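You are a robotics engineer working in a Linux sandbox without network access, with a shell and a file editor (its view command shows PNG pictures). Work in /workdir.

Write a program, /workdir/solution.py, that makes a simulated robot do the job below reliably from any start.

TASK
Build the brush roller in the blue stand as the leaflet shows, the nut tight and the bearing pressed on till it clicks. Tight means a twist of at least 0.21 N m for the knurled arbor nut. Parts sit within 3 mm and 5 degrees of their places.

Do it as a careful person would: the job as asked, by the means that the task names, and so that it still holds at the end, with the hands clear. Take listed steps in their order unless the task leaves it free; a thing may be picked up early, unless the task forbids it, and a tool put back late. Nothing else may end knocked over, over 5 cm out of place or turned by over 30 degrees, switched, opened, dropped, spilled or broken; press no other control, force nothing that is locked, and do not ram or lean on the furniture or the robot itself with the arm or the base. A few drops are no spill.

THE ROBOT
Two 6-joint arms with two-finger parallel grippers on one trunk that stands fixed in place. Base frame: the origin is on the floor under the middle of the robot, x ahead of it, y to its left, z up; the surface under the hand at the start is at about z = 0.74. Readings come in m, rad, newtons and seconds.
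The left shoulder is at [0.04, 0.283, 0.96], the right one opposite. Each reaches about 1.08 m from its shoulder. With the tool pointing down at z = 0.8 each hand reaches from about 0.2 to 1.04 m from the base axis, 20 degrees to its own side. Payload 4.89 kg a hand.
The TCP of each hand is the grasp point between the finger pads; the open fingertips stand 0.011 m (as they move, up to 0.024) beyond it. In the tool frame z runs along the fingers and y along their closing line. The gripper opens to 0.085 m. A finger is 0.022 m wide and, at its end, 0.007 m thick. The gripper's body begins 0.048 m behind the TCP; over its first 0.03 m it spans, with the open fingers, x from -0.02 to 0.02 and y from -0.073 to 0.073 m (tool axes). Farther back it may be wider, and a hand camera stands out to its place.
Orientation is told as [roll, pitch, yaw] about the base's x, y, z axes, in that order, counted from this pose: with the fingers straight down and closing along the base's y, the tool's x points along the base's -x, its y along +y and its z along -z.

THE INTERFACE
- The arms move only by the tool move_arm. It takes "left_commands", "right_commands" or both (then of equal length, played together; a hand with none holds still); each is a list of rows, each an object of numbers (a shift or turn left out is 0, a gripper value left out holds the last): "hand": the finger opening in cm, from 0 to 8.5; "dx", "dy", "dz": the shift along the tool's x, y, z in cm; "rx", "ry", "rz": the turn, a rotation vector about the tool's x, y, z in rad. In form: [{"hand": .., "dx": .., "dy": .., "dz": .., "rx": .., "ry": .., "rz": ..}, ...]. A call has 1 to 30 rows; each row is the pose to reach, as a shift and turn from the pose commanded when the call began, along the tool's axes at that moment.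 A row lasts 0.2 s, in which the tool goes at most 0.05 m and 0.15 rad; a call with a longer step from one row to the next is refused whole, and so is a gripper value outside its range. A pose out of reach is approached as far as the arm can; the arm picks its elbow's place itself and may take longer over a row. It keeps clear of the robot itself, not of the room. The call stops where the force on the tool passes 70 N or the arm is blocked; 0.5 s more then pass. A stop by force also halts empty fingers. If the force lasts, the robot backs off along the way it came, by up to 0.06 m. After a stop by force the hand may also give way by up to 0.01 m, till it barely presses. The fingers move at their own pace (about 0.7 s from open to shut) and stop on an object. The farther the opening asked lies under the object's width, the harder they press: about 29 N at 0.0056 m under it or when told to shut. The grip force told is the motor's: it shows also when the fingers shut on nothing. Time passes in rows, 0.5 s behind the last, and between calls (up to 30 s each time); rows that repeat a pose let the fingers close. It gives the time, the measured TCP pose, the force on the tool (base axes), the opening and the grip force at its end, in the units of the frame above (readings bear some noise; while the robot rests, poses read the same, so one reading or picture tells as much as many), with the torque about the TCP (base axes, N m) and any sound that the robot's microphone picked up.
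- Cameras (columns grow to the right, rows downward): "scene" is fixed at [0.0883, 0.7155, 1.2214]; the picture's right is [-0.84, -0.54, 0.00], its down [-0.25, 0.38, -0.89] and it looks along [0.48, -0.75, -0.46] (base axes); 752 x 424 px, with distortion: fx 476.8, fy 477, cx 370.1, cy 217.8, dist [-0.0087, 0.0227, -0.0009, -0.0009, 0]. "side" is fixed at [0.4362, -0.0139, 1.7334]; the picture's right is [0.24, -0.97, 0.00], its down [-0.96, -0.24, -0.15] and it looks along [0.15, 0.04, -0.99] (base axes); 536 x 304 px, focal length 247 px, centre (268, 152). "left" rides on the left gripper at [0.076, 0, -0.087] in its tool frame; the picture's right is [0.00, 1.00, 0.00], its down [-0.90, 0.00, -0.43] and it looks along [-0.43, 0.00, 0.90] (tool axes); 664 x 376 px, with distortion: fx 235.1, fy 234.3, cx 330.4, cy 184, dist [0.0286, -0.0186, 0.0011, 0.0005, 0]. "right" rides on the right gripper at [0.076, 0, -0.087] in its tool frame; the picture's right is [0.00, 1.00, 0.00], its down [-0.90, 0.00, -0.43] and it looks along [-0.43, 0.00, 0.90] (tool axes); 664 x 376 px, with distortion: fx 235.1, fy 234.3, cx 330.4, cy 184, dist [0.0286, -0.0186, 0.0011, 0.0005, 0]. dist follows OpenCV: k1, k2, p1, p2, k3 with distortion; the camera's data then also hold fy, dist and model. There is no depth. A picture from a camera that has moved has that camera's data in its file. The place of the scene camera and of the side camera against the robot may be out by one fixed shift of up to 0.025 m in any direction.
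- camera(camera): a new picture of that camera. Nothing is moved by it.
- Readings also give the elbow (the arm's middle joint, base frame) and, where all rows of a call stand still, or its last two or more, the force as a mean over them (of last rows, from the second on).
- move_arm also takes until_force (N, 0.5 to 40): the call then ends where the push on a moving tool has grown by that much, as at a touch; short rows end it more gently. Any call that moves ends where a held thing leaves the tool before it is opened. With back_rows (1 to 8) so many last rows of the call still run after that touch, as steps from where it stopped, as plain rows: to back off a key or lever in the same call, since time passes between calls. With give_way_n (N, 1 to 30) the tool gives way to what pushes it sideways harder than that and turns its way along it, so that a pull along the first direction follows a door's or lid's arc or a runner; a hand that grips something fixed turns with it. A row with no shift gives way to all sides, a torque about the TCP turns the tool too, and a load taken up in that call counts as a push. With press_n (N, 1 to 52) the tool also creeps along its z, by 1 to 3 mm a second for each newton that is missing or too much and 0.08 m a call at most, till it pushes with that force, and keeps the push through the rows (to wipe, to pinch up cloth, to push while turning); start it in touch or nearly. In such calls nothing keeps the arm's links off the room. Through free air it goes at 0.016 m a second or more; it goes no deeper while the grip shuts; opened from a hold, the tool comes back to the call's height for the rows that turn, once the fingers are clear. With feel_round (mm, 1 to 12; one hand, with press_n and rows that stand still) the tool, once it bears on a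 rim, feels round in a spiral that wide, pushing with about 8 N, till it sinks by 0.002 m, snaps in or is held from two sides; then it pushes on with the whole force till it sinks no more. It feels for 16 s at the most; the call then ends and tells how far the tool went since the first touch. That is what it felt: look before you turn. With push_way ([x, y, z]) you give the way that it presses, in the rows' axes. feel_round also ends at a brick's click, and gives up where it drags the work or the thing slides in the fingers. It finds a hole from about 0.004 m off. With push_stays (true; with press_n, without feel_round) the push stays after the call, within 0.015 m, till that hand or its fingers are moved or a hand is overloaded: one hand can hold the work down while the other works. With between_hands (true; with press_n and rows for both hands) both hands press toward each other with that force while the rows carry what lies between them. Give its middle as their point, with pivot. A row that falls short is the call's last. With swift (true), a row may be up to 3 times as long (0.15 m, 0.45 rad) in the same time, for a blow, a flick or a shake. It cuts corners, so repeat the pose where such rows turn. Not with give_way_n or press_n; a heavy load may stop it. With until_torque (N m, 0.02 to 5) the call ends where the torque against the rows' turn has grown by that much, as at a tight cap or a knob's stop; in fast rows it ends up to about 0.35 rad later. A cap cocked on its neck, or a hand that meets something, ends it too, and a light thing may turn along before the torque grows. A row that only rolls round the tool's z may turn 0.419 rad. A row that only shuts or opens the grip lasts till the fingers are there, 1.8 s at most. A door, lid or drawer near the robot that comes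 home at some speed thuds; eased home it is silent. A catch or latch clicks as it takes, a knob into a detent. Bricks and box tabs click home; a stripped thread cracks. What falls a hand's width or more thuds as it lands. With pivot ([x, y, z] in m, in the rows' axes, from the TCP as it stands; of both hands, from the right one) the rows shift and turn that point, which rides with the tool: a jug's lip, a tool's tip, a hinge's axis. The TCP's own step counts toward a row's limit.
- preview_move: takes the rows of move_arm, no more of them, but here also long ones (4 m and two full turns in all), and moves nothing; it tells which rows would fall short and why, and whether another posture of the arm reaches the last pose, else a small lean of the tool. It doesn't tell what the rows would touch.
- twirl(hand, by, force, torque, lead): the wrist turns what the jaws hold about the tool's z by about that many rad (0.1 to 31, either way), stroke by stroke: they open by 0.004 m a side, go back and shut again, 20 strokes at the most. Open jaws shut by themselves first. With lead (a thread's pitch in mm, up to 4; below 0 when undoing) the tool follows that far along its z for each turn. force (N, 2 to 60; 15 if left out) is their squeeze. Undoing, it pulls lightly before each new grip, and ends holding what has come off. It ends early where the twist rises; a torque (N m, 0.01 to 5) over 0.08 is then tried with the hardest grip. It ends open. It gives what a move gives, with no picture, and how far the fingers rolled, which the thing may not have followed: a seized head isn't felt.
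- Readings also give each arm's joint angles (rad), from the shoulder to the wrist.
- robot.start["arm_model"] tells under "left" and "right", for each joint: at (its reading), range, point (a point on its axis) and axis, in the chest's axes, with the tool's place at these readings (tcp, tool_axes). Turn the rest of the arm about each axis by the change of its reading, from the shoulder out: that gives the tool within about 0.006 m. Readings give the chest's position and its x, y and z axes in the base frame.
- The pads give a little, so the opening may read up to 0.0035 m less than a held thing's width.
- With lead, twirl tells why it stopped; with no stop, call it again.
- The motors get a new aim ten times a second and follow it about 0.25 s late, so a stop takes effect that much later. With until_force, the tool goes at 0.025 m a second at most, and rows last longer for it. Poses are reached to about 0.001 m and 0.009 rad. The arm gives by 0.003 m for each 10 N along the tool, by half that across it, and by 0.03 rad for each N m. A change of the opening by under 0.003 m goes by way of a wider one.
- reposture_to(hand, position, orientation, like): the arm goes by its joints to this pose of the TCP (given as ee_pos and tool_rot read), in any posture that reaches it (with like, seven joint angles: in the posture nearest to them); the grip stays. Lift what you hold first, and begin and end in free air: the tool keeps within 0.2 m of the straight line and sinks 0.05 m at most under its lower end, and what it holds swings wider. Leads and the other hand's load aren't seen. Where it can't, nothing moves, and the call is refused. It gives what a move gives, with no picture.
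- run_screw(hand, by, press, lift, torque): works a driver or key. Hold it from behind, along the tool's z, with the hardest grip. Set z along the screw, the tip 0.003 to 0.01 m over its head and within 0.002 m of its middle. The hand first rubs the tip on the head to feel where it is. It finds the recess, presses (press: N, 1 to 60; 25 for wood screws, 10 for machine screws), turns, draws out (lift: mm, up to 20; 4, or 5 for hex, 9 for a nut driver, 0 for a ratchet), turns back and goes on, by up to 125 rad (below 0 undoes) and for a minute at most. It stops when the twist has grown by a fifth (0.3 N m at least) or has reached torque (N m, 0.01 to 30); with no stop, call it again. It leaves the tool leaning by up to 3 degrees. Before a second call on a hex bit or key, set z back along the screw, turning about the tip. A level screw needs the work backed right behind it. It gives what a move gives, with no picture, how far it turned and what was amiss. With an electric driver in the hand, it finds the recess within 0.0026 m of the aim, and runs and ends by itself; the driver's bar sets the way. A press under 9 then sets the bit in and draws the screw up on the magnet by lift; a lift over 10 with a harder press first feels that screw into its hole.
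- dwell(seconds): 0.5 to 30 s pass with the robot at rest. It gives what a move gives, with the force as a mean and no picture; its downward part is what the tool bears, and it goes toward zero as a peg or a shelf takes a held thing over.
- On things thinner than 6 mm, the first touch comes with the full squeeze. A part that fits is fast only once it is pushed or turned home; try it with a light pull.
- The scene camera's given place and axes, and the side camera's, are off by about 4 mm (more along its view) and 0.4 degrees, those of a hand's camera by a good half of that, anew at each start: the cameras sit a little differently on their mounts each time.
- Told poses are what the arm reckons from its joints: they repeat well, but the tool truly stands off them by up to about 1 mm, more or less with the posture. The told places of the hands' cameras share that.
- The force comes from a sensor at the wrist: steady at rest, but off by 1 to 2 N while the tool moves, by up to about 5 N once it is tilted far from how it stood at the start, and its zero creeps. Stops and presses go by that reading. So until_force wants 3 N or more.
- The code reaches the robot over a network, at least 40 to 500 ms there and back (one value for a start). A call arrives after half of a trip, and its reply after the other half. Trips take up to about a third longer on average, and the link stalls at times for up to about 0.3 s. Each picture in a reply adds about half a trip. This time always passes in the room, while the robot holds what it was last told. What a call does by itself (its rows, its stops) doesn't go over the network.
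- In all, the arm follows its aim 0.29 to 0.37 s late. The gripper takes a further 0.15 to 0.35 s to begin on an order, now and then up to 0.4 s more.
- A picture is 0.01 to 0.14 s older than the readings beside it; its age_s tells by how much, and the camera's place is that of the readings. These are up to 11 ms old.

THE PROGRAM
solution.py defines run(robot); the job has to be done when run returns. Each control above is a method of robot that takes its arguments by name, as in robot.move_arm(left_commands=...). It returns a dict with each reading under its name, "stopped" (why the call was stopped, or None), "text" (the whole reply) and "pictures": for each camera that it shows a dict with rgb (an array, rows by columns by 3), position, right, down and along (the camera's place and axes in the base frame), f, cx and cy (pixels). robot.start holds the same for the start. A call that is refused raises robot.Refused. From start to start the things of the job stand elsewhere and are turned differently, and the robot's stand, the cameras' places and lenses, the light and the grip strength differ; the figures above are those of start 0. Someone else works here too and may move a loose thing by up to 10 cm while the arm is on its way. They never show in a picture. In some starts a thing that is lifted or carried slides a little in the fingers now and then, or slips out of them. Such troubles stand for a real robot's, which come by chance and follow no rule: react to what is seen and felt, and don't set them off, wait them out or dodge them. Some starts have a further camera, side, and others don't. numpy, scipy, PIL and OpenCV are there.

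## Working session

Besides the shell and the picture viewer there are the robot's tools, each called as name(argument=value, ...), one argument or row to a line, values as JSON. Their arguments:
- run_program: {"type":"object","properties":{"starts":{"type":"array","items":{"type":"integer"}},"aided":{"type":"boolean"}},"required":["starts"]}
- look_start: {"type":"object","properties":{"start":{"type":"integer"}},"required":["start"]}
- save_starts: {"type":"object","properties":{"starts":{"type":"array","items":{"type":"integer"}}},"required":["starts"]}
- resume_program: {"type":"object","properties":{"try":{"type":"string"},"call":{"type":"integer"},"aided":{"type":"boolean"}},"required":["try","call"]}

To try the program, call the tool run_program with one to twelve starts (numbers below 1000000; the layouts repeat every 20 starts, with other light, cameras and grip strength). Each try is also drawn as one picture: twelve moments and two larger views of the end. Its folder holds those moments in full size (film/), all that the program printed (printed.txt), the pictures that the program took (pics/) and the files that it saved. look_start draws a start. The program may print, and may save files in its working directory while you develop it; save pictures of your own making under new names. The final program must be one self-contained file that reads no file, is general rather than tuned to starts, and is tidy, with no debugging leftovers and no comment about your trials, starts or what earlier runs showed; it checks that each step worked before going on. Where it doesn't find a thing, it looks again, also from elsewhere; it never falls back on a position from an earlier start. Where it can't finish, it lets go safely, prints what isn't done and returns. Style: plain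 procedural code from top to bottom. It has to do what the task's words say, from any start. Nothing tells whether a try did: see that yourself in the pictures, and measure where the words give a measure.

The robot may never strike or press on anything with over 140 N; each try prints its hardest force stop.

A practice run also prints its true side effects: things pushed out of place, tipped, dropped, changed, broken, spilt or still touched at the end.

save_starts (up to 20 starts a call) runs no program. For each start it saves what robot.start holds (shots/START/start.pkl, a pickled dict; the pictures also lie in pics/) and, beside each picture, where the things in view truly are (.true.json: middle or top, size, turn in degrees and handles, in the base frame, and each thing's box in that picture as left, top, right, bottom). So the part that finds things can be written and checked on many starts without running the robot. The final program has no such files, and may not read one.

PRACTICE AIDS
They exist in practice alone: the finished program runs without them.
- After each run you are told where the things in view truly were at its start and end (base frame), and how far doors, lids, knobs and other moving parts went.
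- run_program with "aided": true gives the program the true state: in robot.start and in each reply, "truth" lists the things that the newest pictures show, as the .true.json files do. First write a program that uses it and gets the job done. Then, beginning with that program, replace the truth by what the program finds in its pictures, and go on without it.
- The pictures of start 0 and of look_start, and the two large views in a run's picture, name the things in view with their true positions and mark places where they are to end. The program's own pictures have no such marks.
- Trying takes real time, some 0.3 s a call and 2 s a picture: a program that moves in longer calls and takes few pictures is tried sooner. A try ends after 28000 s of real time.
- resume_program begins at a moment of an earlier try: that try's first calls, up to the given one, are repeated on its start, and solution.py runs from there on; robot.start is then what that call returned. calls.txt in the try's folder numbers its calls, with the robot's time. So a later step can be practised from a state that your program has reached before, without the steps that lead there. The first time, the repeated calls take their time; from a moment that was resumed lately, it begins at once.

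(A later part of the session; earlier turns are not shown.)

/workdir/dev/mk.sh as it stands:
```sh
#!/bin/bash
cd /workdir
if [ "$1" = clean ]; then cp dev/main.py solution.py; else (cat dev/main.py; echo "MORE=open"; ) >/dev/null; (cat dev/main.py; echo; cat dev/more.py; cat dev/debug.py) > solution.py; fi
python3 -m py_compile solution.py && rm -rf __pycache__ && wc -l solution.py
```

```bash
cd /workdir && sed -n 760,1220p dev/main.py
```

```text
    bring(arm, held, at_height(socket, rim - 0.008), step=0.002, until_force=4)
    for yaw in np.arange(0, -1.8, -0.065):
        foot = from_hand(arm, held)[0]
        if foot[2] < rim - 0.005 or not holds(arm, SHAFT):
            break
        bring(arm, held, at_height(socket, foot[2]), yaw, hold=3, press_n=6)
    if from_hand(arm, held)[0][2] < rim - 0.005:
        move(arm, arm['place'], hold=14, press_n=8)
    return from_hand(arm, held)[0][2] < FOOT + 0.012


def seat_arbor(job, arm):
    """Carries the arbor to the stand, measures both in one picture and sinks it in. Returns whether it sits there."""
    for _ in range(3):
        held = arm['load']['held']
        for spot in (arm['place'], arm['stand'] + [0.06, 0, 0]):
            move(arm, at_height(spot, TABLE + BLOCK[2] + 0.025 + held[0][2]), DOWN, step=0.012, hold=2)
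            if not holds(arm, SHAFT):
                return False
        view = look(arm)
        socket = fit([view], 'stand', arm['stand'], job['stand'][1], (0.002, 0.002, 0))[0]
        *steady, sharpness = fit([view], 'arbor', *from_hand(arm, held), (0.004, 0.001, 0.008))
        foot, tilted, best = fit([view], 'arbor', *steady, (0.012, 0, 0.003), (0, 0.08, 0))
        held = in_hand(arm, *((foot + [0.002, 0, 0], tilted @ turned(pitch=-0.015)) if best > 1.07 * sharpness else steady))
        arm['load']['held'] = held
        if sink_arbor(arm, held, socket):
            set_fingers(arm, 0.05)
            arm['load'] = None
            travel(arm, arm['stand'])
            view, foot = look(arm), at_height(arm['stand'], FOOT)
            seated, perched = (fit([view], 'arbor', foot + lift * UP, LEVEL, (0.001, 0.001, 0))[2] for lift in (0.0, SQUARE))
            return seated > max(2.4, perched)
        if not holds(arm, SHAFT):
            break
    return False


def find_arbor(job, arm):
    """Looks for the arbor under the hand and then all over the table. Returns its place and, if it lies, its heading."""
    move(arm, within_reach(arm, at_height(arm['place'], HIGH)), step=0.035)
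    lost, on_table = arm['place'], ring_mean(unknown_ground(job), 0, 0.05) < 0.1
    for lookouts in (round_about(lost, HIGH, 0.1), round_about(lost + [0.03, 0, 0], HIGH, 0.15), *LOOKOUTS):
        near = lost
        for _ in range(2):
            views = survey(job, lookouts)
            found = find_standing_arbor(views, near) or find_lying_arbor(views, on_table)
            if not found:
                break
            for view in views:
                take_in(job, view)
            near = found[0]
            lookouts = round_about(near, HIGH - 0.04, 0.06)
        if found:
            return found
    raise RuntimeError('the arbor got away and was not found')


def pick_up_lying(job, arm, middle, heading):
    """Grips the lying arbor across its shaft, so that it can be set down on its foot."""
    frame, along = turned(yaw=heading + np.pi) @ DOWN, turned(yaw=heading)[:, 0]
    foot, things = middle - ARBOR / 2 * along, obstacles(job, middle)
    spots = [at_height(foot + far * along, TABLE + 0.002 + finger_reach(SHAFT)) for far in (0.11, 0.1, 0.12, 0.09, 0.08)]
    spot = max(spots, key=lambda spot: min(clearance(things, spot, frame, 0.034), 0.004))
    travel(arm, spot, opening=0.034)
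    turn_to(arm, heading + np.pi)
    move(arm, spot + 0.06 * UP, frame, step=0.03)
    if move(arm, spot, step=0.004, until_force=6):
        # A finger has landed on something beside the arbor: roll it clear of that first.
        spot = max(spot + frame[:, 1] * [[0.025], [-0.025]], key=lambda spot: clearance(things, spot, frame, 0.034))
        move(arm, at_height(spot, arm['place'][2] + 0.001), step=0.004, until_force=6)
        move(arm, spot, step=0.004, until_force=6)
    set_fingers(arm, 0.0)
    if holds(arm, SHAFT):
        # Its collar keeps the foot a little higher than the top.
        held = in_hand(arm, foot + 0.005 * UP, LEVEL)[0] * [1, 0, 1], DOWN @ turned(pitch=-np.pi / 2 - 0.055)
        arm['load'] = dict(held=held, home=bare_spot(job, arm), width=SHAFT)
        move(arm, arm['place'] + 0.06 * UP, step=0.012)
    else:
        set_fingers(arm, 0.034)


def set_arbor(job):
    place, heading = job['holder'], None
    for _ in range(8):
        arm = arm_for(job, place)
        if heading is not None:
            pick_up_lying(job, arm, place, heading)
        elif grip_arbor(job, arm, place) and seat_arbor(job, arm):
            job['stack'] = FOOT + COLLAR
            return
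        set_down(arm)
        place, heading = find_arbor(job, arm)
    raise RuntimeError('the arbor did not go into the stand')


# ---------------------------------------------------------------- the rings

def grip_part(job, arm, part):
    """Goes down on a part, looking again on the way, and lifts it. Returns whether it is in the hand."""
    kind, place = part['kind'], part['place']
    width = 2 * PARTS[kind]['radius']
    opening, grip_height = width + 0.014, TABLE + 0.002 + finger_reach(width)
    yaw, gap = clear_yaw(job, arm, at_height(place, grip_height), opening)
    if gap < -0.004 or apart(within_reach(arm, at_height(place, grip_height)), place) > 0.012:
        return False
    turn_to(arm, yaw)
    frame = turned(yaw=yaw) @ DOWN
    for z, how in ((grip_height + 0.045, dict(step=0.035)), (grip_height, dict(step=0.005, until_force=7))):
        stopped = move(arm, at_height(place, z), frame, opening, **how)
        view, before = look(arm), place
        place, _, sharpness = fit([view], kind, place, LEVEL, (0.009, 0.009, 0))
        if stopped or apart(place, before) > 0.005 or unlikeness(view, kind, place, sharpness) > 12:
            return False
    if apart(place, arm['place']) > 0.001:
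        move(arm, at_height(place, grip_height), frame)
    set_fingers(arm, 0.0)
    if not holds(arm, width):
        set_fingers(arm, opening)
        return False
    held_place, _ = in_hand(arm, place, LEVEL)
    arm['load'] = dict(held=(held_place * [1, 0, 1], DOWN), home=place, width=width)
    rise(arm)
    return True


def roomiest_grip(job, arm, kind, middle, axis):
    """The hand's pose, leaning if need be, with most room to close on the ring's level diameter, and that room."""
    radius, height, stand = PARTS[kind]['radius'], PARTS[kind]['height'], job['stand'][0]
    things = obstacles(job, middle)
    things = things[things[:, 2] > middle[2] - abs(axis[2]) * height / 2 - np.hypot(*axis[:2]) * radius + 0.005]
    grips = []
    for yaw in yaw_of(arm['frame']) - wrist(arm) + np.linspace(-2.6, 2.6, 53):
        for frame in (turned(pitch=lean, yaw=yaw) @ DOWN for lean in np.linspace(-0.6, 0.6, 9)):
            over_roller = apart(middle - 0.2 * frame[:, 2], stand) < min(0.12, apart(middle, stand) - 0.001)
            for aside in () if over_roller or abs(frame[:, 1] @ axis) > 0.12 else (0.0, -0.005, 0.005):
                place = middle + frame @ [aside, 0, 0.006 - finger_reach(2 * radius)]
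                gap = clearance(things, place, frame, 2 * radius + 0.012)
                worth = min(gap, 0.005) + 0.02 * abs(frame[:, 2] @ axis) + 0.002 * frame[0, 2] - 0.3 * abs(aside)
                grips.append((worth, place, frame, gap))
    return max(grips, key=lambda grip: grip[0])[1:]


def lay_aside(job, arm, kind, held):
    home = bare_spot(job, arm) + PARTS[kind]['height'] * UP
    job['parts'].append(dict(kind=kind, place=home, miss=0.0))
    arm['load'] = dict(held=held, home=home, width=2 * PARTS[kind]['radius'])
    set_down(arm)


def lay_flat(job, kind, middle, axis):
    """Picks up a ring that lies askew or in a corner, and lays it on bare table."""
    arm, width = arm_for(job, middle), 2 * PARTS[kind]['radius']
    job['parts'] = [part for part in job['parts'] if apart(part['place'], middle) > 0.018]
    travel(arm, middle, opening=width + 0.012)
    place, frame, gap = roomiest_grip(job, arm, kind, middle, axis)
    if gap < -0.008:
        return
    above = place + frame[:, 2] / frame[2, 2] * (TRAVEL - place[2])
    turn_to(arm, yaw_of(frame))
    move(arm, above, frame)
    if move(arm, place, frame, step=0.005, until_force=5):
        move(arm, arm['place'] - 0.003 * frame[:, 2])
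    if np.linalg.norm(arm['place'] - place) < 0.015:
        set_fingers(arm, 0.0)
    held = in_hand(arm, middle, LEVEL)[0] * [1, 0, 1], DOWN
    if not holds(arm, width) or move(arm, above, frame, step=0.005, until_force=12):
        move(arm, above, frame, width + 0.012, step=0.01)
        return
    lay_aside(job, arm, kind, held)


def odd_spots(job, kind, views):
    """Places where something about as large as this part lies that is not accounted for."""
    odd = share_of_views(views, 0.012, lambda tint: ~is_backdrop(tint)) * beside_known(job, 0.003)
    radius = PARTS[kind]['radius']
    score = ring_mean(odd, 0, radius) - 0.7 * ring_mean(odd, radius + 0.006, radius + 0.02)
    score *= ring_mean(under_large_things(job), 0, radius + 0.01) < 0.05
    return [at_height(MAP[cell], TABLE + 0.012) for cell in peaks(score, 0.15, 5)]


def rescue(job, kind, spots):
    """Looks closely at these spots for a ring of this kind, however it lies, and lays the first one flat."""
    for spot in spots:
        views = survey(job, round_about(spot + [0.03, 0, 0], TRAVEL, 0.07))
        views = [view for view in views if in_sight(view, spot) and not behind_roller(job, view, spot)]
        found = views and find_askew(views, kind, spot)
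        if found:
            lay_flat(job, kind, *found)
            return


def fetch(job, kind):
    """Finds a loose part of this kind and returns the arm that has lifted it."""
    views, searches, failures = [], 0, 0
    while searches < 8 and failures < 9:
        known = [part for part in job['parts'] if part['kind'] == kind]
        if not known:
            if searches % 4 < len(LOOKOUTS):
                for view in survey(job, LOOKOUTS[searches % 4]):
                    take_in(job, view)
                    views.append(view)
            else:
                rescue(job, kind, odd_spots(job, kind, views))
                views = []
            searches += 1
            continue
        part = min(known, key=lambda part: part['miss'] + 10 * apart(part['place'], job['stand'][0]))
        arm = arm_for(job, part['place'])
        travel(arm, part['place'] + [0.015, 0, 0], opening=0.085)
        job['parts'] = [other for other in job['parts'] if other is not part]
        here = [new for new in take_in(job, look(arm)) if new['kind'] == kind and apart(new['place'], part['place']) < 0.02]
        failures += 1
        if here:
            job['parts'] = [other for other in job['parts'] if other is not here[0]]
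            move(arm, within_reach(arm, at_height(here[0]['place'], TRAVEL)), hold=0)
            if grip_part(job, arm, here[0]):
                return arm
            job['parts'].append(here[0])
            if failures % 3 == 0:
                rescue(job, kind, [here[0]['place']])
    raise RuntimeError(f'the {kind} could not be picked up')


def arbor_top(arm, view):
    """Where the top of the arbor is in the stand, as this view has it."""
    return fit([view], 'tip', at_height(arm['stand'], FOOT), LEVEL, (0.003, 0.003, 0), step=0.0005)[0] + ARBOR * UP


def line_up(arm, kind):
    """Measures the held ring and the arbor's top in one picture and brings the ring just over it. Returns the top."""
    if holds(arm, arm['load']['width']):
        travel(arm, arm['stand'] + [0.045, 0, 0], TRAVEL + 0.005)
    if not holds(arm, arm['load']['width']):
        return None
    view = look(arm)
    top = arbor_top(arm, view)
    place, frame = from_hand(arm, arm['load']['held'])
    steady, _, sharpness = fit([view], kind, place, frame, (0.001, 0.001, 0), step=0.0005)
    loose, tilted, best = fit([view], kind, place, frame, (0.008, 0.001, 0.008), (0, 0.36, 0))
    slid = best > 1.1 * sharpness or np.linalg.norm(steady - place) > 0.0014
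    arm['load']['held'] = in_hand(arm, *((loose, tilted @ turned(pitch=0.035)) if slid else (steady, frame)))
    bring(arm, arm['load']['held'], top + (PARTS[kind]['height'] + 0.005) * UP, step=0.02)
    return top


def lower_onto(arm, kind, top, seat):
    """Lowers the ring down the arbor to its seat, or as far as it goes. Returns whether it is round the arbor."""
    held, height = arm['load']['held'], PARTS[kind]['height']
    goal = max(seat - 0.001, top[2] - PALM - held[0][2] - height)
    for force in (4, 9):
        bring(arm, held, at_height(top, goal + height), step=0.002, until_force=force)
        if not holds(arm, arm['load']['width']):
            return False
        if from_hand(arm, held)[0][2] - height > top[2] - 0.005:
            move(arm, arm['place'], hold=3, press_n=8, feel_round=4)
            top = at_height(from_hand(arm, held)[0], top[2])
        elif from_hand(arm, held)[0][2] - height < goal + 0.004:
            break
    return from_hand(arm, held)[0][2] - height < top[2] - 0.009


def thread_on(arm, kind, seat):
    """Lets the held ring go on the arbor and says so. One that won't go on is put back, one that got away is left."""
    for _ in range(3):
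        top = line_up(arm, kind)
        if top is None:
            break
        if lower_onto(arm, kind, top, seat):
            set_fingers(arm, arm['load']['width'] + 0.012)
            arm['load'] = None
            return True
    set_down(arm)
    return False


def shows_on_arbor(arm, kind, seat):
    """Backs off and looks whether a ring of this kind lies on the arbor at this height."""
    travel(arm, arm['stand'] - [0.03, 0, 0], opening=0.085)
    view, expected = look(arm), at_height(arm['stand'], seat + PARTS[kind]['height'])
    arm['top'] = arbor_top(arm, view)
    seated, lodged = (fit([view], kind, expected + lift * UP, LEVEL, (0, 0, 0.004))[2] for lift in (0.0, 0.011))
    face = tints_round(view, expected, 0.0115, np.pi, 4.0)
    brightness, redness, _ = face.mean(0)
    unlike_bare_steel = {'flange': brightness < -0.55, 'bearing': redness > 0.1}.get(kind, True)
    return colour_miss(face, kind, 'face').mean() < 10 and unlike_bare_steel and lodged < max(1.2 * seated, 3.5)


def press_down(arm, shaft, lowest, force):
    """Straddles the arbor with the fingertips and pushes what sits on it down, at most to this height."""
    opening = shaft + 0.004
    travel(arm, arm['top'], opening=opening)
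    goal = max(lowest + finger_reach(opening), arm['top'][2] - PALM)
    move(arm, at_height(arm['top'], goal), step=0.003, until_force=force)


def put_on(job, kind, *seats):
    """Gets a ring of this kind onto the arbor and down to one of these heights. Returns the arm that did it."""
    for _ in range(8):
        arm = fetch(job, kind)
        went_on = thread_on(arm, kind, seats[0])
        near = apart(arm['place'], arm['stand']) < 0.08
        if not went_on:
            take_in(job, look(arm))
        if near and any(shows_on_arbor(arm, kind, seat) for seat in seats):
            return arm
        if went_on:
            press_down(arm, SHAFT, seats[0] + PARTS[kind]['height'], 8)
            if shows_on_arbor(arm, kind, seats[0]):
                return arm
            raise RuntimeError(f'the {kind} does not sit in its place')
    raise RuntimeError(f'the {kind} did not go on')


# ---------------------------------------------------------------- the nut and the bearing

def regrip_nut(arm, z, wrist_goal):
    """Lets go of the nut, turns the wrist back, centres the hand on the arbor and grips. Returns the idle torque."""
    set_fingers(arm, 0.045)
    roll(arm, wrist(arm) - wrist_goal)
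    move(arm, at_height(arm['top'], z), turned(yaw=yaw_of(arm['frame'])) @ DOWN, step=0.015, hold=0)
    idle = reading(arm, 'ft_torque')[2]
    set_fingers(arm, 0.0)
    return idle


def bears_twist(arm):
    """Whether the nut stands a twist well over the one asked for."""
    set_fingers(arm, 0.045)
    roll(arm, wrist(arm) - 1.0)
    arm['reply'] = arm['robot'].twirl(hand=arm['name'], by=1.5, torque=1.2 * TIGHT, force=60)
    arm['place'], arm['frame'] = measured_pose(arm)
    return 'rose to the torque' in arm['reply']['text']


def screw_nut(arm, seat):
    """Runs the nut down stroke by stroke, then tightens it in small steps. Returns whether it is tight."""
    width = 2 * PARTS['nut']['radius']
    z, lowest = (level + 0.0025 + finger_reach(width) for level in (FOOT + THREAD, seat))
    travel(arm, arm['top'], opening=0.045)
    idle = []
    for _ in range(14):
        idle.append(regrip_nut(arm, z, 2.4))
        if not holds(arm, width):
            return False
        sink = min(LEAD * 4.8 / (2 * np.pi), z - lowest)
        z -= sink
        if roll(arm, 4.8, sink, until_torque=0.1) and z < lowest + LEAD:
            break
    for stroke in range(7):
        idle.append(regrip_nut(arm, lowest, 1.0))
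        for _ in range(12):
            roll(arm, 0.09, hold=2)
            firm = reading(arm, 'ft_torque')[2] - np.mean(idle) > 1.7 * TIGHT
            if firm:
                break
        if (firm or stroke >= 3) and bears_twist(arm):
            return True
    return False


def click_bearing(arm, seat):
    """Presses the bearing on, harder if need be. Returns whether it has clicked."""
    for force in (15, 25, 35):
        if not arm['clicked']:
            press_down(arm, STUB, seat + PARTS['bearing']['height'] - 0.025, force)
    return arm['clicked']


def pull_off(job, arm, kind, seat):
    """Tries the ring on the arbor with a light pull. Returns whether it has come off and is in the hand."""
    width, height = 2 * PARTS[kind]['radius'], PARTS[kind]['height']
    place = at_height(arm['top'], seat + 0.0025 + finger_reach(width))
    travel(arm, place, opening=width + 0.012)
    move(arm, place, step=0.004, until_force=6)
    set_fingers(arm, 0.0)
    held = in_hand(arm, at_height(place, seat + height), LEVEL)[0] * [1, 0, 1], DOWN
    if holds(arm, width) and not move(arm, at_height(place, TRAVEL), step=0.002, until_force=5):
        arm['load'] = dict(held=held, home=bare_spot(job, arm) + height * UP, width=width)
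        return True
    move(arm, place, opening=width + 0.012, step=0.01)
    return False


def turn_over(job, giver, kind):
    """Passes the held ring face to face to the other hand, which lays it on the table the other side up."""
    taker, width, height = other_arm(job, giver), 2 * PARTS[kind]['radius'], PARTS[kind]['height']
    face = (finger_reach(width) + 0.002 - height) * UP
    park(taker)
    park(giver)
    for arm, back, opening in ((giver, 0.0, None), (taker, 0.06, width + 0.014)):
        frame = Rotation.from_rotvec(-arm['side'] * np.pi / np.sqrt(8) * np.array([1, 1, 0])).as_matrix() @ DOWN
        move(arm, MEETING - frame @ (face + (height / 2 + back) * UP), frame, opening, step=0.025)
    if holds(giver, width):
        place, frame = from_hand(giver, giver['load']['held'])
        place = fit([look(taker)], kind, place, frame, (0.006, 0.006, 0))[0] - height * frame[:, 2]
        move(taker, place - taker['frame'] @ (face + 0.03 * UP))
        if not move(taker, place - taker['frame'] @ face, step=0.004, until_force=5):
            set_fingers(taker, 0.0)
    free, holder = (giver, taker) if holds(taker, width) else (taker, giver)
    set_fingers(free, width + 0.014)
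    move(free, free['place'] - 0.05 * free['frame'][:, 2], step=0.01)
    held, giver['load'] = (face, DOWN) if holder is taker else giver['load']['held'], None
    for arm in (free, holder):
        move(arm, arm['rest'], DOWN, step=0.025)
    lay_aside(job, holder, kind, held)


def fasten(job, kind, seats, make_fast):
    """Puts the nut or the bearing on and makes it fast. They take hold one side up only, and both sides look alike."""
    for _ in range(4):
        for arm in job['arms']:
            arm['clicked'] = False
        arm = put_on(job, kind, *seats)
        fast = make_fast(arm, seats[-1])
        set_fingers(arm, 0.05)
        if fast and shows_on_arbor(arm, kind, seats[-1]):
            return
        if not pull_off(job, arm, kind, seats[-1]):
            break
        turn_over(job, arm, kind)
    raise RuntimeError(f'the {kind} could not be made fast')


# ---------------------------------------------------------------- the job

def build(job, step):
    if step == 'arbor':
        get_bearings(job)
        set_arbor(job)
        return
    if step == 'nut':
        fasten(job, step, (FOOT + THREAD, job['stack']), screw_nut)
    elif step == 'bearing':
        fasten(job, step, (FOOT + SHOULDER,), click_bearing)
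    else:
        put_on(job, step, job['stack'])
    job['stack'] += PARTS[step]['height']


def run(robot):
    arms = [dict(robot=robot, name=name, side=side, reply=robot.start, rest=np.array([0.45, 0.45 * side, 1.06]),
                 mount=np.zeros(6), load=None, parked=False, clicked=False) for name, side in (('left', 1), ('right', -1))]
    for arm in arms:
        arm['place'], arm['frame'] = measured_pose(arm)
    job = dict(arms=arms, parts=[], stack=None)
    to_do = ['arbor', *ORDER]
    try:
        while to_do:
            build(job, to_do[0])
            to_do.pop(0)
        print('The brush roller is built.')
    except (RuntimeError, robot.Refused) as trouble:
        print(f'Stopped: {trouble}. Not done: {", ".join(to_do)}.')
    for arm in arms:
        try:
            if arm['load'] or reading(arm, 'gripper_force') > 10:
                set_down(arm)
            park(arm)
        except (RuntimeError, robot.Refused) as trouble:
            print(f'The {arm["name"]} hand could not be parked: {trouble}.')
```

```bash
cd /workdir && cat dev/more.py dev/debug.py && cat dev/runlog.py dev/t_odd.py dev/exp_drop3.py && ls runs | tail -30
```

```text
MORE = 'seat_arbor find_arbor pick_up_lying set_down rescue lay_flat bears_twist turn_over lay_aside pull_off fasten click_bearing'.split(); MOREQ = 'find_lying_arbor find_standing_arbor find_askew roomiest_grip odd_spots bare_spot'.split()


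# ================= DEBUG WRAPPER =================
import functools as _ft, time as _time, pickle as _pk
np.set_printoptions(precision=1, suppress=True, linewidth=220)
_log = open('log.txt', 'w', buffering=1)
_D = dict(depth=0, t=0, pic=0, truth=None, quiet=0)
def _p(*a): print('%6.1f' % _D['t'], '  ' * _D['depth'], *a, file=_log)
def _f(x):
    if isinstance(x, np.ndarray):
        if x.shape == (3, 3): return 'R' + str(np.degrees(Rotation.from_matrix(x).as_euler('xyz')))
        return str(x * 1000) if x.size < 10 else '<arr>'
    if isinstance(x, dict): return x.get('name') or (x['kind'] + _f(x['place']) + '%.1f' % x['miss'] if 'kind' in x else '.')
    if isinstance(x, (list, tuple)): return '(' + ' '.join(_f(y) for y in x) + ')'
    if isinstance(x, (float, np.floating)): return '%.4g' % x
    return str(x)
def _wrap(name, enter=True, quiet=False):
    if name not in globals(): return
    fn = globals()[name]
    @_ft.wraps(fn)
    def w(*a, **k):
        if _D['quiet']: return fn(*a, **k)
        if enter: _p(name, _f([x for x in a if not isinstance(x, dict) or 'name' in x or 'kind' in x]))
        _D['depth'] += 1; _D['quiet'] += quiet
        try: r = fn(*a, **k)
        finally: _D['depth'] -= 1; _D['quiet'] -= quiet
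        if not enter: _p(name, _f([x for x in a if not isinstance(x, dict)][:2]), '->', _f(r))
        elif r is not None: _p(name, '->', _f(r))
        return r
    globals()[name] = w
for _n in 'get_bearings calibrate confirm_arbor set_arbor grip_arbor sink_arbor fetch grip_part put_back line_up lower_onto thread_on shows_on_arbor press_down put_on put_on_nut put_on_bearing screw_nut survey'.split() + MORE: _wrap(_n)
for _n in 'fit fit_mount find_stand find_holders take_in clear_yaw unlikeness'.split() + MOREQ: _wrap(_n, False, True)
class _Spy:
    def __init__(s, robot): s.r = robot; s.start = robot.start; s.Refused = robot.Refused; s.n = 0
    def __getattr__(s, name):
        def call(**k):
            s.n += 1
            r = getattr(s.r, name)(**k)
            if name == 'camera':
                _p('#%d PIC' % s.n, k['camera'])
                T = r.get('truth')
                if T:
                    old = _D['truth'] or []
                    for t in T:
                        key = (t['name'], tuple(t['centre']), t['tilt'], t['yaw'] // 8)
                        if key not in old and t['name'] != 'leaflet': _p('     TRUTH', t['name'], t['centre'], 'yaw', t['yaw'], 'tilt', t['tilt'], t['foot_top_z']); old.append(key)
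                    _D['truth'] = old
            elif 'time' in r:
                _D['t'] = r['time']
                h = 'left' if 'left_commands' in k else 'right' if 'right_commands' in k else k.get('hand', _D.get('h', 'left')); _D['h'] = h
                extra = [l for l in r['text'].split('\n') if l.strip() and not l.startswith(('left', 'right', 'chest', 'time', 'truth'))]
                _p('#%d' % s.n, name[:5], h[0], np.array(r[h + '_ee_pos']) * 1000, np.degrees(r[h + '_tool_rot']), 'F', np.array(r[h + '_contact_force']), 'Tz', r[h + '_ft_torque'][2], 'w %.1f' % (r[h + '_gripper_width'] * 1000), r[h + '_gripper_force'], {a: b for a, b in k.items() if 'commands' not in a} or '', ' | '.join(e[:330] for e in extra))
            return r
        return call
_run = run
def run(robot):
    _run(_Spy(robot))
    print('sim time', _D['t'])
import re,glob,json,numpy as np,cv2,sys
sys.path.insert(0,'/workdir/dev')
import main as M
def nums(s): return np.array([float(x) for x in re.findall(r'-?\d+\.?\d*(?:e-?\d+)?',s)])
def pics(run):
    """yield dict(n, cam, file, mount, stand, ctx (stack of (name,args)), after (log lines until next call))"""
    L=open(f'/workdir/runs/{run}/log.txt').read().split('\n')
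    files=sorted((f for f in glob.glob(f'/workdir/runs/{run}/pics/*.png') if not f.split('/')[-1].startswith('000')),key=lambda f:int(f.split('/')[-1].split('_')[0]))
    mount={'left':np.zeros(6),'right':np.zeros(6)}; stand={}; ctx=[]; i=0; cam=None
    for j,l in enumerate(L):
        if len(l)<8 or not re.match(r'\s*\d+\.\d ',l): continue
        body=l[7:]; depth=(len(body)-len(body.lstrip())-1)//2; body=body.strip()
        m=re.match(r'#(\d+) PIC (\w+)',body)
        if m:
            cam=m[2]; after=[]
            for k in L[j+1:]:
                if '#' in k[:24]: break
                after.append(k[7:].strip())
            if i<len(files): yield dict(run=run,n=int(m[1]),cam=cam,file=files[i],mount=mount.get(cam),stand=stand.get(cam),ctx=[c for d,c in ctx if d<depth],after=after)
            i+=1
        elif body.startswith('fit_mount'):
            r=body.split('->')[1]; v=re.findall(r'\[([^\]]*)\]',r); mount[cam]=nums(v[0])/1000; stand[cam]=nums(v[1])/1000
        elif re.match(r'\w+ \(',body) and '->' not in body:
            ctx=[(d,c) for d,c in ctx if d<depth]+[(depth,body)]
def load(p):
    d=json.load(open(p['file'][:-4]+'.json')); d['rgb']=cv2.imread(p['file'])[:,:,::-1].copy(); return d
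def view(p): return M.make_view(load(p),p['mount'])
import sys,time; sys.path.insert(0,'/workdir/dev')
from drops import *; from show import *
from main import *
np.set_printoptions(precision=1,suppress=True,linewidth=200)
def is_backdrop(tint): return is_wood(tint) | is_blue(tint)
def hidden(job, view, place):
    sight = np.linspace(place, view['eye'], 60)
    return ((np.hypot(*(sight - job['stand'][0])[:, :2].T) < 0.03) & (sight[:, 2] < FOOT + ARBOR)).any()
def face_miss(views, kind, place, frame):
    part=PARTS[kind]; out=[]
    for view in views:
        eye=frame.T@(view['eye']-place); 
        if abs(eye[2])<0.5*np.linalg.norm(eye): continue
        pts=place+arc(0.0112,0.0 if eye[2]>0 else -part['height'])@frame.T
        t=sample(view['tint'],project(view,pts)); t[...,0]=part['face'][0]+0.4*(t[...,0]-part['face'][0])
        out.append(np.minimum(colour_miss(t,kind,'face'),20).mean())
    return np.mean(out) if out else 20
def pose_of(views, kind, spot):
    out=[]; h=PARTS[kind]['height']
    for tilt, count, span in ((0,1,2),(0.4,6,2),(0.8,10,2),(np.pi/2,8,1)):
        for yaw in np.arange(count)*span*np.pi/count:
            frame=turned(pitch=tilt,yaw=yaw)
            p,f,s=fit(views,kind,at_height(spot,TABLE+0.017)+h/2*frame[:,2],frame,(0.012,0.012,0.012),step=0.002,rounds=1)
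            out.append((s,p,f))
    out.sort(key=lambda o:-o[0]); res=[]
    for s,p,f in out[:4]:
        p,f,s=fit(views,kind,p,f,(0.002,0.002,0.002),(0.24,0.24,0),step=0.002,rounds=2)
        res.append((s,p,f,face_miss(views,kind,p,f)))
    return max(res,key=lambda o:o[0]-0.1*o[3])
def candidates(job, kind, views):
    odd = 1 - share_of_views(views, 0.012, is_backdrop)
    odd *= share_of_views(views, 0.012, lambda t: True)
    stand,frame=job['stand']
    for x,y,r in [(*stand[:2],0.034),(*job['holder'][:2],0.028)]+[(*p['place'][:2],PARTS[p['kind']]['radius']+0.003) for p in job['parts']]:
        odd *= np.hypot(MAP[...,0]-x,MAP[...,1]-y)>r
    R=PARTS[kind]['radius']
    score=ring_mean(odd,0,R)-0.7*ring_mean(odd,R+0.006,R+0.02)
    return [(MAP[c],score[c]) for c in peaks(score,0.15,12)]
if __name__=='__main__':
  ims=[]
  for d in drops():
    c=d['centre']; kind=d['kind']; odd=min(d['tilt'],180-d['tilt'])>3 or c[2]-TABLE>PARTS[kind]['height']/2+0.002
    if not(odd and c[2]>0.7): continue
    V=[view(p) for p in d['pics']]
    job=dict(stand=(d['stand'],turned(yaw=d['yaw'])),holder=d['holder'],stack=d['stack'],parts=[],bare=np.zeros(MAP.shape[:2],bool))
    for v in V: take_in(job,v)
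    flat=[p for p in job['parts'] if p['kind']==kind and apart(p['place'],c)<0.02]
    job['parts']=[p for p in job['parts'] if all(p is not q for q in flat)]
    C=candidates(job,kind,V); t=time.time(); line=[]
    for k,(spot,sc) in enumerate(C[:6]+[x for x in C[6:] if apart(x[0],c)<0.02]):
        spot=at_height(spot,TABLE+0.012)
        vs=[v for v in V if in_sight(v,spot+arc(0.015,0)).all() and not hidden(job,v,spot)]
        if not vs: line.append('-'); continue
        s,p,f,m=pose_of(vs,kind,spot); mid=p-f[:,2]*PARTS[kind]['height']/2
        true=apart(spot,c)<0.02
        line.append(('*%d %s t%.0f '%(k,(mid-c)*1000,np.degrees(np.arccos(abs(f[2,2])))) if true else '')+'%.2f:%.1f/%.0f/%d'%(sc,s,m,len(vs)))
        if true: ims.append(overlay(project,vs[0],load([q for q,v in zip(d['pics'],V) if v is vs[0]][0])['rgb'],p+outline(kind,f.T@(vs[0]['eye']-p))@f.T,half=32,scale=4,text=d['run'][-2:]+kind))
    print(d['run'][-2:],kind,'t%d'%d['tilt'],'FLAT' if flat else '',' | '.join(line),'%.0fs'%(time.time()-t),flush=True)
  sheet(ims,5)


_thread = thread_on
_fetch = fetch
_X = dict(job=None, rng=None, done=set(), n=0)
def fetch(job, kind):
    _X['job'] = job
    return _fetch(job, kind)
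def thread_on(arm, kind, seat):
    job = _X['job']
    if _X['rng'] is None:
        _X['rng'] = np.random.default_rng(int(arm['robot'].start['pictures']['left']['rgb'].astype(int).sum()))
    rng = _X['rng']; key = (kind, round(seat, 3))
    if key in _X['done'] or not holds(arm, arm['load']['width']): return _thread(arm, kind, seat)
    _X['done'].add(key)
    if rng.random() > 0.45: return _thread(arm, kind, seat)
    r = PARTS[kind]['radius']; a = rng.uniform(0, 2 * np.pi); d = np.array([np.cos(a), np.sin(a), 0])
    if rng.random() < 0.45:
        aim = at_height(job['holder'] + d * rng.uniform(0.01, 0.035 + 0.5 * r), TABLE + 0.08); mode = 'holder'
    else:
        stand, frame = job['stand']
        local = d / np.max(np.abs(d[:2]) / PLATE[:2])
        aim = at_height(stand + frame @ (local + d * rng.uniform(-0.004, 0.8 * r)), TABLE + 0.09); mode = 'plate'
    travel(arm, aim)
    yaw, gap = clear_yaw(job, arm, aim, 2 * r + 0.01)
    while gap < 0.004 and aim[2] < TRAVEL - 0.03:
        aim = aim + 0.02 * UP; yaw, gap = clear_yaw(job, arm, aim, 2 * r + 0.01)
    turn_to(arm, yaw); move(arm, aim, turned(yaw=yaw) @ DOWN, step=0.02, until_force=6)
    _p('DROP', kind, mode, _f(aim), 'stand', _f(arm['stand']), _f(job['stand'][1]), 'holder', _f(job['holder']))
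    set_fingers(arm, 2 * r + 0.01); rise(arm); set_fingers(arm, 0.0)
    return _thread(arm, kind, seat)
020_start68
020_start69
020_start70
020_start71
021_start60
021_start61
021_start62
021_start63
021_start64
021_start65
021_start66
021_start67
021_start68
021_start69
021_start70
021_start71
022_start60
022_start61
022_start62
022_start63
022_start64
022_start65
022_start66
022_start67
022_start68
022_start69
022_start70
022_start71
023_start62
024_start69
```

```bash
cd /workdir && cp dev/main.py dev/v5.py && dev/mk.sh clean
```

```text
1219 solution.py
```

run_program(
  starts=[100,101,102,103,104,105,106,107,108,109,110,111],
)

```text
start 100: the program ran to its end; ended at 581 s after 327 calls; force stops 0; side effects: none; picture: runs/025_start100/film.png
truly, at the start (base frame, m): arbor middle [0.67, 0.21, 0.839], turned -78.0 degrees; arbor flange middle [0.586, 0.321, 0.745], turned 176.0 degrees; steel wheel brush middle [0.459, -0.085, 0.75], turned -46.0 degrees; spacer ring middle [0.551, 0.214, 0.745], turned 32.0 degrees; brass wheel brush middle [0.736, 0.059, 0.75], turned 14.0 degrees; spacer ring middle [0.657, 0.391, 0.745], turned 173.0 degrees; nylon wheel brush middle [0.615, -0.144, 0.75], turned 34.0 degrees; arbor flange middle [0.487, 0.407, 0.745], turned -37.0 degrees; knurled arbor nut middle [0.566, -0.219, 0.747], turned -105.0 degrees; ball bearing middle [0.689, -0.024, 0.745], turned -164.0 degrees; leaflet middle [0.958, 0.1, 0.873], turned -86.0 degrees; supply carton middle [1.025, -0.46, 0.79], turned -94.0 degrees
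truly, at the end (base frame, m): arbor middle [0.6, 0.05, 0.849], turned -89.0 degrees; arbor flange middle [0.6, 0.05, 0.803], turned 173.0 degrees; steel wheel brush middle [0.6, 0.05, 0.819], turned -54.0 degrees; spacer ring middle [0.6, 0.05, 0.835], turned 34.0 degrees; brass wheel brush middle [0.6, 0.05, 0.851], turned 50.0 degrees; spacer ring middle [0.6, 0.05, 0.867], turned 162.0 degrees; nylon wheel brush middle [0.6, 0.05, 0.882], turned 20.0 degrees; arbor flange middle [0.6, 0.05, 0.898], turned -39.0 degrees; knurled arbor nut middle [0.6, 0.05, 0.911], turned -143.0 degrees; ball bearing middle [0.6, 0.05, 0.927], turned 180.0 degrees
The brush roller is built.

start 101: the program ran to its end; ended at 646 s after 321 calls; force stops 0; side effects: none; picture: runs/025_start101/film.png
truly, at the start (base frame, m): arbor middle [0.72, 0.26, 0.839], turned -78.0 degrees; arbor flange middle [0.743, 0.405, 0.745], turned -168.0 degrees; steel wheel brush middle [0.799, 0.131, 0.75], turned -57.0 degrees; spacer ring middle [0.586, 0.242, 0.745], turned -49.0 degrees; brass wheel brush middle [0.537, -0.182, 0.75], turned 35.0 degrees; spacer ring middle [0.759, 0.207, 0.745], turned 90.0 degrees; nylon wheel brush middle [0.717, -0.243, 0.75], turned 152.0 degrees; arbor flange middle [0.491, 0.193, 0.745], turned -28.0 degrees; knurled arbor nut middle [0.688, -0.082, 0.747], turned 77.0 degrees; ball bearing middle [0.617, 0.011, 0.745], turned 93.0 degrees
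truly, at the end (base frame, m): arbor middle [0.65, 0.1, 0.849], turned -89.0 degrees; arbor flange middle [0.65, 0.1, 0.898], turned -179.0 degrees; steel wheel brush middle [0.65, 0.1, 0.819], turned -56.0 degrees; spacer ring middle [0.65, 0.1, 0.867], turned -55.0 degrees; brass wheel brush middle [0.65, 0.1, 0.851], turned 25.0 degrees; spacer ring middle [0.65, 0.1, 0.835], turned 138.0 degrees; nylon wheel brush middle [0.65, 0.1, 0.882], turned 142.0 degrees; arbor flange middle [0.65, 0.1, 0.803], turned -29.0 degrees; knurled arbor nut middle [0.65, 0.1, 0.911], turned 51.0 degrees; ball bearing middle [0.65, 0.1, 0.927], turned 4.0 degrees
The brush roller is built.

start 102: the program ran to its end; ended at 610 s after 316 calls; force stops 0; side effects: none; picture: runs/025_start102/film.png
truly, at the start (base frame, m): arbor middle [0.72, 0.26, 0.839], turned -78.0 degrees; arbor flange middle [0.751, 0.037, 0.745], turned -100.0 degrees; steel wheel brush middle [0.733, -0.201, 0.75], turned 20.0 degrees; spacer ring middle [0.82, 0.498, 0.745], turned -85.0 degrees; brass wheel brush middle [0.589, -0.031, 0.75], turned 21.0 degrees; spacer ring middle [0.811, 0.178, 0.745], turned -129.0 degrees; nylon wheel brush middle [0.625, -0.251, 0.75], turned 110.0 degrees; arbor flange middle [0.501, 0.018, 0.745], turned -65.0 degrees; knurled arbor nut middle [0.763, -0.107, 0.747], turned -54.0 degrees; ball bearing middle [0.52, -0.125, 0.745], turned -136.0 degrees
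truly, at the end (base frame, m): arbor middle [0.65, 0.1, 0.849], turned -90.0 degrees; arbor flange middle [0.65, 0.1, 0.898], turned -131.0 degrees; steel wheel brush middle [0.65, 0.1, 0.819], turned 14.0 degrees; spacer ring middle [0.65, 0.1, 0.867], turned -88.0 degrees; brass wheel brush middle [0.65, 0.1, 0.851], turned 12.0 degrees; spacer ring middle [0.65, 0.1, 0.835], turned -122.0 degrees; nylon wheel brush middle [0.65, 0.1, 0.882], turned 104.0 degrees; arbor flange middle [0.65, 0.1, 0.803], turned -70.0 degrees; knurled arbor nut middle [0.65, 0.1, 0.911], turned -81.0 degrees; ball bearing middle [0.65, 0.1, 0.927], turned -136.0 degrees
The brush roller is built.

start 103: the program ran to its end; ended at 738 s after 360 calls; force stops 0; side effects: none; picture: runs/025_start103/film.png
truly, at the start (base frame, m): arbor middle [0.67, 0.21, 0.839], turned -78.0 degrees; arbor flange middle [0.451, 0.173, 0.745], turned 88.0 degrees; steel wheel brush middle [0.646, -0.219, 0.75], turned 69.0 degrees; spacer ring middle [0.559, 0.253, 0.745], turned 158.0 degrees; brass wheel brush middle [0.57, -0.116, 0.75], turned 49.0 degrees; spacer ring middle [0.847, 0.23, 0.745], turned -86.0 degrees; nylon wheel brush middle [0.531, 0.14, 0.75], turned -103.0 degrees; arbor flange middle [0.576, 0.484, 0.745], turned 55.0 degrees; knurled arbor nut middle [0.777, -0.086, 0.747], turned -66.0 degrees; ball bearing middle [0.679, -0.087, 0.745], turned 21.0 degrees; leaflet middle [0.936, -0.034, 0.873], turned -84.0 degrees
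truly, at the end (base frame, m): arbor middle [0.6, 0.05, 0.849], turned -90.0 degrees; arbor flange middle [0.6, 0.05, 0.803], turned 79.0 degrees; steel wheel brush middle [0.6, 0.05, 0.819], turned 61.0 degrees; spacer ring middle [0.6, 0.05, 0.835], turned 148.0 degrees; brass wheel brush middle [0.6, 0.05, 0.851], turned 37.0 degrees; spacer ring middle [0.6, 0.05, 0.867], turned -95.0 degrees; nylon wheel brush middle [0.6, 0.05, 0.882], turned -93.0 degrees; arbor flange middle [0.6, 0.05, 0.898], turned 36.0 degrees; knurled arbor nut middle [0.6, 0.05, 0.911], turned -100.0 degrees; ball bearing middle [0.6, 0.05, 0.927], turned 20.0 degrees
The brush roller is built.

start 104: the program ran to its end; ended at 629 s after 340 calls; force stops 0; side effects: none; picture: runs/025_start104/film.png
truly, at the start (base frame, m): arbor middle [0.72, 0.16, 0.839], turned -78.0 degrees; arbor flange middle [0.78, -0.051, 0.745], turned 32.0 degrees; steel wheel brush middle [0.658, -0.093, 0.75], turned -68.0 degrees; spacer ring middle [0.698, 0.316, 0.745], turned 164.0 degrees; brass wheel brush middle [0.528, -0.037, 0.75], turned -59.0 degrees; spacer ring middle [0.655, 0.39, 0.745], turned -105.0 degrees; nylon wheel brush middle [0.725, -0.35, 0.75], turned 140.0 degrees; arbor flange middle [0.82, 0.109, 0.745], turned -73.0 degrees; knurled arbor nut middle [0.728, -0.202, 0.747], turned -171.0 degrees; ball bearing middle [0.489, -0.239, 0.745], turned -101.0 degrees
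truly, at the end (base frame, m): arbor middle [0.65, 0.0, 0.849], turned -92.0 degrees; arbor flange middle [0.65, 0.0, 0.803], turned 29.0 degrees; steel wheel brush middle [0.65, 0.0, 0.819], turned -168.0 degrees; spacer ring middle [0.65, 0.0, 0.835], turned -131.0 degrees; brass wheel brush middle [0.65, 0.0, 0.851], turned -66.0 degrees; spacer ring middle [0.65, 0.0, 0.867], turned -117.0 degrees; nylon wheel brush middle [0.65, 0.0, 0.882], turned 130.0 degrees; arbor flange middle [0.65, 0.0, 0.898], turned -90.0 degrees; knurled arbor nut middle [0.65, 0.0, 0.911], turned 157.0 degrees; ball bearing middle [0.65, 0.0, 0.927], turned -102.0 degrees
The brush roller is built.

start 105: the program ran to its end; ended at 686 s after 351 calls; force stops 0; side effects: none; picture: runs/025_start105/film.png
truly, at the start (base frame, m): arbor middle [0.77, 0.21, 0.839], turned -78.0 degrees; arbor flange middle [0.838, 0.035, 0.745], turned 74.0 degrees; steel wheel brush middle [0.871, -0.06, 0.75], turned 133.0 degrees; spacer ring middle [0.86, 0.121, 0.745], turned -121.0 degrees; brass wheel brush middle [0.797, -0.328, 0.75], turned -32.0 degrees; spacer ring middle [0.547, 0.107, 0.745], turned -53.0 degrees; nylon wheel brush middle [0.625, -0.155, 0.75], turned -54.0 degrees; arbor flange middle [0.786, 0.328, 0.745], turned -48.0 degrees; knurled arbor nut middle [0.695, -0.077, 0.747], turned -118.0 degrees; ball bearing middle [0.787, -0.188, 0.745], turned -55.0 degrees
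truly, at the end (base frame, m): arbor middle [0.7, 0.05, 0.849], turned -89.0 degrees; arbor flange middle [0.7, 0.05, 0.803], turned 76.0 degrees; steel wheel brush middle [0.7, 0.05, 0.819], turned 132.0 degrees; spacer ring middle [0.7, 0.05, 0.867], turned -130.0 degrees; brass wheel brush middle [0.7, 0.05, 0.851], turned -40.0 degrees; spacer ring middle [0.7, 0.05, 0.835], turned -50.0 degrees; nylon wheel brush middle [0.7, 0.05, 0.882], turned -66.0 degrees; arbor flange middle [0.7, 0.05, 0.898], turned -57.0 degrees; knurled arbor nut middle [0.7, 0.05, 0.911], turned -154.0 degrees; ball bearing middle [0.7, 0.05, 0.927], turned -57.0 degrees
The brush roller is built.

start 106: the program ran to its end; ended at 601 s after 345 calls; force stops 0; side effects: none; picture: runs/025_start106/film.png
truly, at the start (base frame, m): arbor middle [0.67, 0.26, 0.839], turned -78.0 degrees; arbor flange middle [0.503, -0.024, 0.745], turned -121.0 degrees; steel wheel brush middle [0.442, -0.322, 0.75], turned 100.0 degrees; spacer ring middle [0.696, 0.178, 0.745], turned -85.0 degrees; brass wheel brush middle [0.754, 0.095, 0.75], turned 126.0 degrees; spacer ring middle [0.744, 0.301, 0.745], turned 82.0 degrees; nylon wheel brush middle [0.509, -0.149, 0.75], turned -148.0 degrees; arbor flange middle [0.569, 0.397, 0.745], turned 88.0 degrees; knurled arbor nut middle [0.81, -0.315, 0.747], turned -94.0 degrees; ball bearing middle [0.691, -0.094, 0.745], turned 50.0 degrees
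truly, at the end (base frame, m): arbor middle [0.6, 0.1, 0.849], turned -88.0 degrees; arbor flange middle [0.6, 0.1, 0.803], turned -124.0 degrees; steel wheel brush middle [0.6, 0.1, 0.819], turned 141.0 degrees; spacer ring middle [0.6, 0.1, 0.835], turned -81.0 degrees; brass wheel brush middle [0.6, 0.1, 0.851], turned 120.0 degrees; spacer ring middle [0.6, 0.1, 0.867], turned 70.0 degrees; nylon wheel brush middle [0.6, 0.1, 0.882], turned -153.0 degrees; arbor flange middle [0.6, 0.1, 0.898], turned 81.0 degrees; knurled arbor nut middle [0.6, 0.1, 0.911], turned -120.0 degrees; ball bearing middle [0.6, 0.1, 0.927], turned 45.0 degrees
The brush roller is built.

start 107: the program ran to its end; ended at 575 s after 318 calls; force stops 0; side effects: none; picture: runs/025_start107/film.png
truly, at the start (base frame, m): arbor middle [0.72, 0.26, 0.839], turned -78.0 degrees; arbor flange middle [0.61, 0.384, 0.745], turned 100.0 degrees; steel wheel brush middle [0.728, 0.092, 0.75], turned 52.0 degrees; spacer ring middle [0.73, 0.434, 0.745], turned -63.0 degrees; brass wheel brush middle [0.822, 0.005, 0.75], turned 18.0 degrees; spacer ring middle [0.823, 0.292, 0.745], turned 35.0 degrees; nylon wheel brush middle [0.592, -0.069, 0.75], turned -70.0 degrees; arbor flange middle [0.826, 0.206, 0.745], turned 119.0 degrees; knurled arbor nut middle [0.69, -0.143, 0.747], turned 53.0 degrees; ball bearing middle [0.663, -0.285, 0.745], turned 27.0 degrees
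truly, at the end (base frame, m): arbor middle [0.65, 0.1, 0.849], turned -89.0 degrees; arbor flange middle [0.65, 0.1, 0.898], turned 99.0 degrees; steel wheel brush middle [0.65, 0.1, 0.819], turned -121.0 degrees; spacer ring middle [0.65, 0.1, 0.867], turned -68.0 degrees; brass wheel brush middle [0.65, 0.1, 0.851], turned 18.0 degrees; spacer ring middle [0.65, 0.1, 0.835], turned 77.0 degrees; nylon wheel brush middle [0.65, 0.1, 0.882], turned -70.0 degrees; arbor flange middle [0.65, 0.1, 0.803], turned 111.0 degrees; knurled arbor nut middle [0.65, 0.1, 0.911], turned 26.0 degrees; ball bearing middle [0.65, 0.1, 0.927], turned 27.0 degrees
The brush roller is built.

start 108: the program ran to its end; ended at 608 s after 350 calls; force stops 0; side effects: none; picture: runs/025_start108/film.png
truly, at the start (base frame, m): arbor middle [0.67, 0.21, 0.839], turned -78.0 degrees; arbor flange middle [0.728, -0.026, 0.745], turned -40.0 degrees; steel wheel brush middle [0.477, -0.034, 0.75], turned 136.0 degrees; spacer ring middle [0.645, 0.421, 0.745], turned 30.0 degrees; brass wheel brush middle [0.642, -0.182, 0.75], turned -22.0 degrees; spacer ring middle [0.806, 0.061, 0.745], turned 55.0 degrees; nylon wheel brush middle [0.397, -0.177, 0.75], turned -94.0 degrees; arbor flange middle [0.519, 0.258, 0.745], turned 51.0 degrees; knurled arbor nut middle [0.727, -0.194, 0.747], turned -63.0 degrees; ball bearing middle [0.621, -0.088, 0.745], turned -69.0 degrees
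truly, at the end (base frame, m): arbor middle [0.6, 0.05, 0.849], turned -88.0 degrees; arbor flange middle [0.6, 0.05, 0.803], turned -45.0 degrees; steel wheel brush middle [0.6, 0.05, 0.819], turned 135.0 degrees; spacer ring middle [0.6, 0.05, 0.867], turned 19.0 degrees; brass wheel brush middle [0.6, 0.05, 0.851], turned -28.0 degrees; spacer ring middle [0.6, 0.05, 0.835], turned 43.0 degrees; nylon wheel brush middle [0.6, 0.05, 0.882], turned -106.0 degrees; arbor flange middle [0.6, 0.05, 0.898], turned 35.0 degrees; knurled arbor nut middle [0.6, 0.05, 0.911], turned -97.0 degrees; ball bearing middle [0.6, 0.05, 0.927], turned -74.0 degrees
The brush roller is built.

start 109: the program ran to its end; ended at 683 s after 304 calls; force stops 0; side effects: none; picture: runs/025_start109/film.png
truly, at the start (base frame, m): arbor middle [0.72, 0.21, 0.839], turned -78.0 degrees; arbor flange middle [0.627, 0.293, 0.745], turned 161.0 degrees; steel wheel brush middle [0.54, -0.266, 0.75], turned 65.0 degrees; spacer ring middle [0.818, 0.056, 0.745], turned -158.0 degrees; brass wheel brush middle [0.498, 0.09, 0.75], turned 120.0 degrees; spacer ring middle [0.584, 0.226, 0.745], turned 75.0 degrees; nylon wheel brush middle [0.793, -0.113, 0.75], turned -86.0 degrees; arbor flange middle [0.865, 0.338, 0.745], turned 128.0 degrees; knurled arbor nut middle [0.647, -0.177, 0.747], turned 124.0 degrees; ball bearing middle [0.726, -0.034, 0.745], turned -156.0 degrees
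truly, at the end (base frame, m): arbor middle [0.65, 0.05, 0.849], turned -92.0 degrees; arbor flange middle [0.65, 0.05, 0.803], turned 170.0 degrees; steel wheel brush middle [0.65, 0.05, 0.819], turned 55.0 degrees; spacer ring middle [0.65, 0.05, 0.835], turned -177.0 degrees; brass wheel brush middle [0.65, 0.05, 0.851], turned 118.0 degrees; spacer ring middle [0.65, 0.05, 0.867], turned 72.0 degrees; nylon wheel brush middle [0.65, 0.05, 0.882], turned -95.0 degrees; arbor flange middle [0.65, 0.05, 0.898], turned 124.0 degrees; knurled arbor nut middle [0.65, 0.05, 0.911], turned 95.0 degrees; ball bearing middle [0.65, 0.05, 0.927], turned 98.0 degrees
The brush roller is built.

start 110: the program ran to its end; ended at 611 s after 350 calls; force stops 0; side effects: none; picture: runs/025_start110/film.png
truly, at the start (base frame, m): arbor middle [0.72, 0.11, 0.839], turned -78.0 degrees; arbor flange middle [0.536, 0.104, 0.745], turned 42.0 degrees; steel wheel brush middle [0.783, -0.197, 0.75], turned -136.0 degrees; spacer ring middle [0.75, 0.258, 0.745], turned 159.0 degrees; brass wheel brush middle [0.612, -0.184, 0.75], turned 96.0 degrees; spacer ring middle [0.522, 0.01, 0.745], turned 135.0 degrees; nylon wheel brush middle [0.565, -0.278, 0.75], turned -6.0 degrees; arbor flange middle [0.762, -0.027, 0.745], turned -159.0 degrees; knurled arbor nut middle [0.649, -0.262, 0.747], turned -92.0 degrees; ball bearing middle [0.703, -0.37, 0.745], turned 19.0 degrees
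truly, at the end (base frame, m): arbor middle [0.65, -0.05, 0.849], turned -88.0 degrees; arbor flange middle [0.65, -0.05, 0.898], turned 28.0 degrees; steel wheel brush middle [0.65, -0.05, 0.819], turned -130.0 degrees; spacer ring middle [0.65, -0.05, 0.867], turned 159.0 degrees; brass wheel brush middle [0.65, -0.05, 0.851], turned 94.0 degrees; spacer ring middle [0.65, -0.05, 0.835], turned 135.0 degrees; nylon wheel brush middle [0.65, -0.05, 0.882], turned -17.0 degrees; arbor flange middle [0.65, -0.05, 0.803], turned -133.0 degrees; knurled arbor nut middle [0.65, -0.05, 0.911], turned -119.0 degrees; ball bearing middle [0.65, -0.05, 0.927], turned 21.0 degrees
The brush roller is built.

start 111: the program ran to its end; ended at 687 s after 352 calls; force stops 0; side effects: none; picture: runs/025_start111/film.png
truly, at the start (base frame, m): arbor middle [0.67, 0.16, 0.839], turned -78.0 degrees; arbor flange middle [0.704, -0.032, 0.745], turned -84.0 degrees; steel wheel brush middle [0.41, -0.038, 0.75], turned 46.0 degrees; spacer ring middle [0.556, 0.124, 0.745], turned 99.0 degrees; brass wheel brush middle [0.507, -0.039, 0.75], turned 117.0 degrees; spacer ring middle [0.481, 0.129, 0.745], turned -107.0 degrees; nylon wheel brush middle [0.558, -0.361, 0.75], turned 109.0 degrees; arbor flange middle [0.714, 0.063, 0.745], turned 58.0 degrees; knurled arbor nut middle [0.653, -0.176, 0.747], turned -53.0 degrees; ball bearing middle [0.505, -0.239, 0.745], turned 123.0 degrees; leaflet middle [0.894, 0.013, 0.873], turned -87.0 degrees
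truly, at the end (base frame, m): arbor middle [0.6, 0.0, 0.849], turned -88.0 degrees; arbor flange middle [0.6, 0.0, 0.803], turned -109.0 degrees; steel wheel brush middle [0.6, 0.0, 0.819], turned 53.0 degrees; spacer ring middle [0.6, 0.0, 0.835], turned 97.0 degrees; brass wheel brush middle [0.6, 0.0, 0.851], turned 114.0 degrees; spacer ring middle [0.6, 0.0, 0.867], turned -113.0 degrees; nylon wheel brush middle [0.6, 0.0, 0.882], turned 96.0 degrees; arbor flange middle [0.6, 0.0, 0.898], turned 64.0 degrees; knurled arbor nut middle [0.6, 0.0, 0.911], turned -79.0 degrees; ball bearing middle [0.6, 0.0, 0.927], turned 123.0 degrees
The brush roller is built.
```

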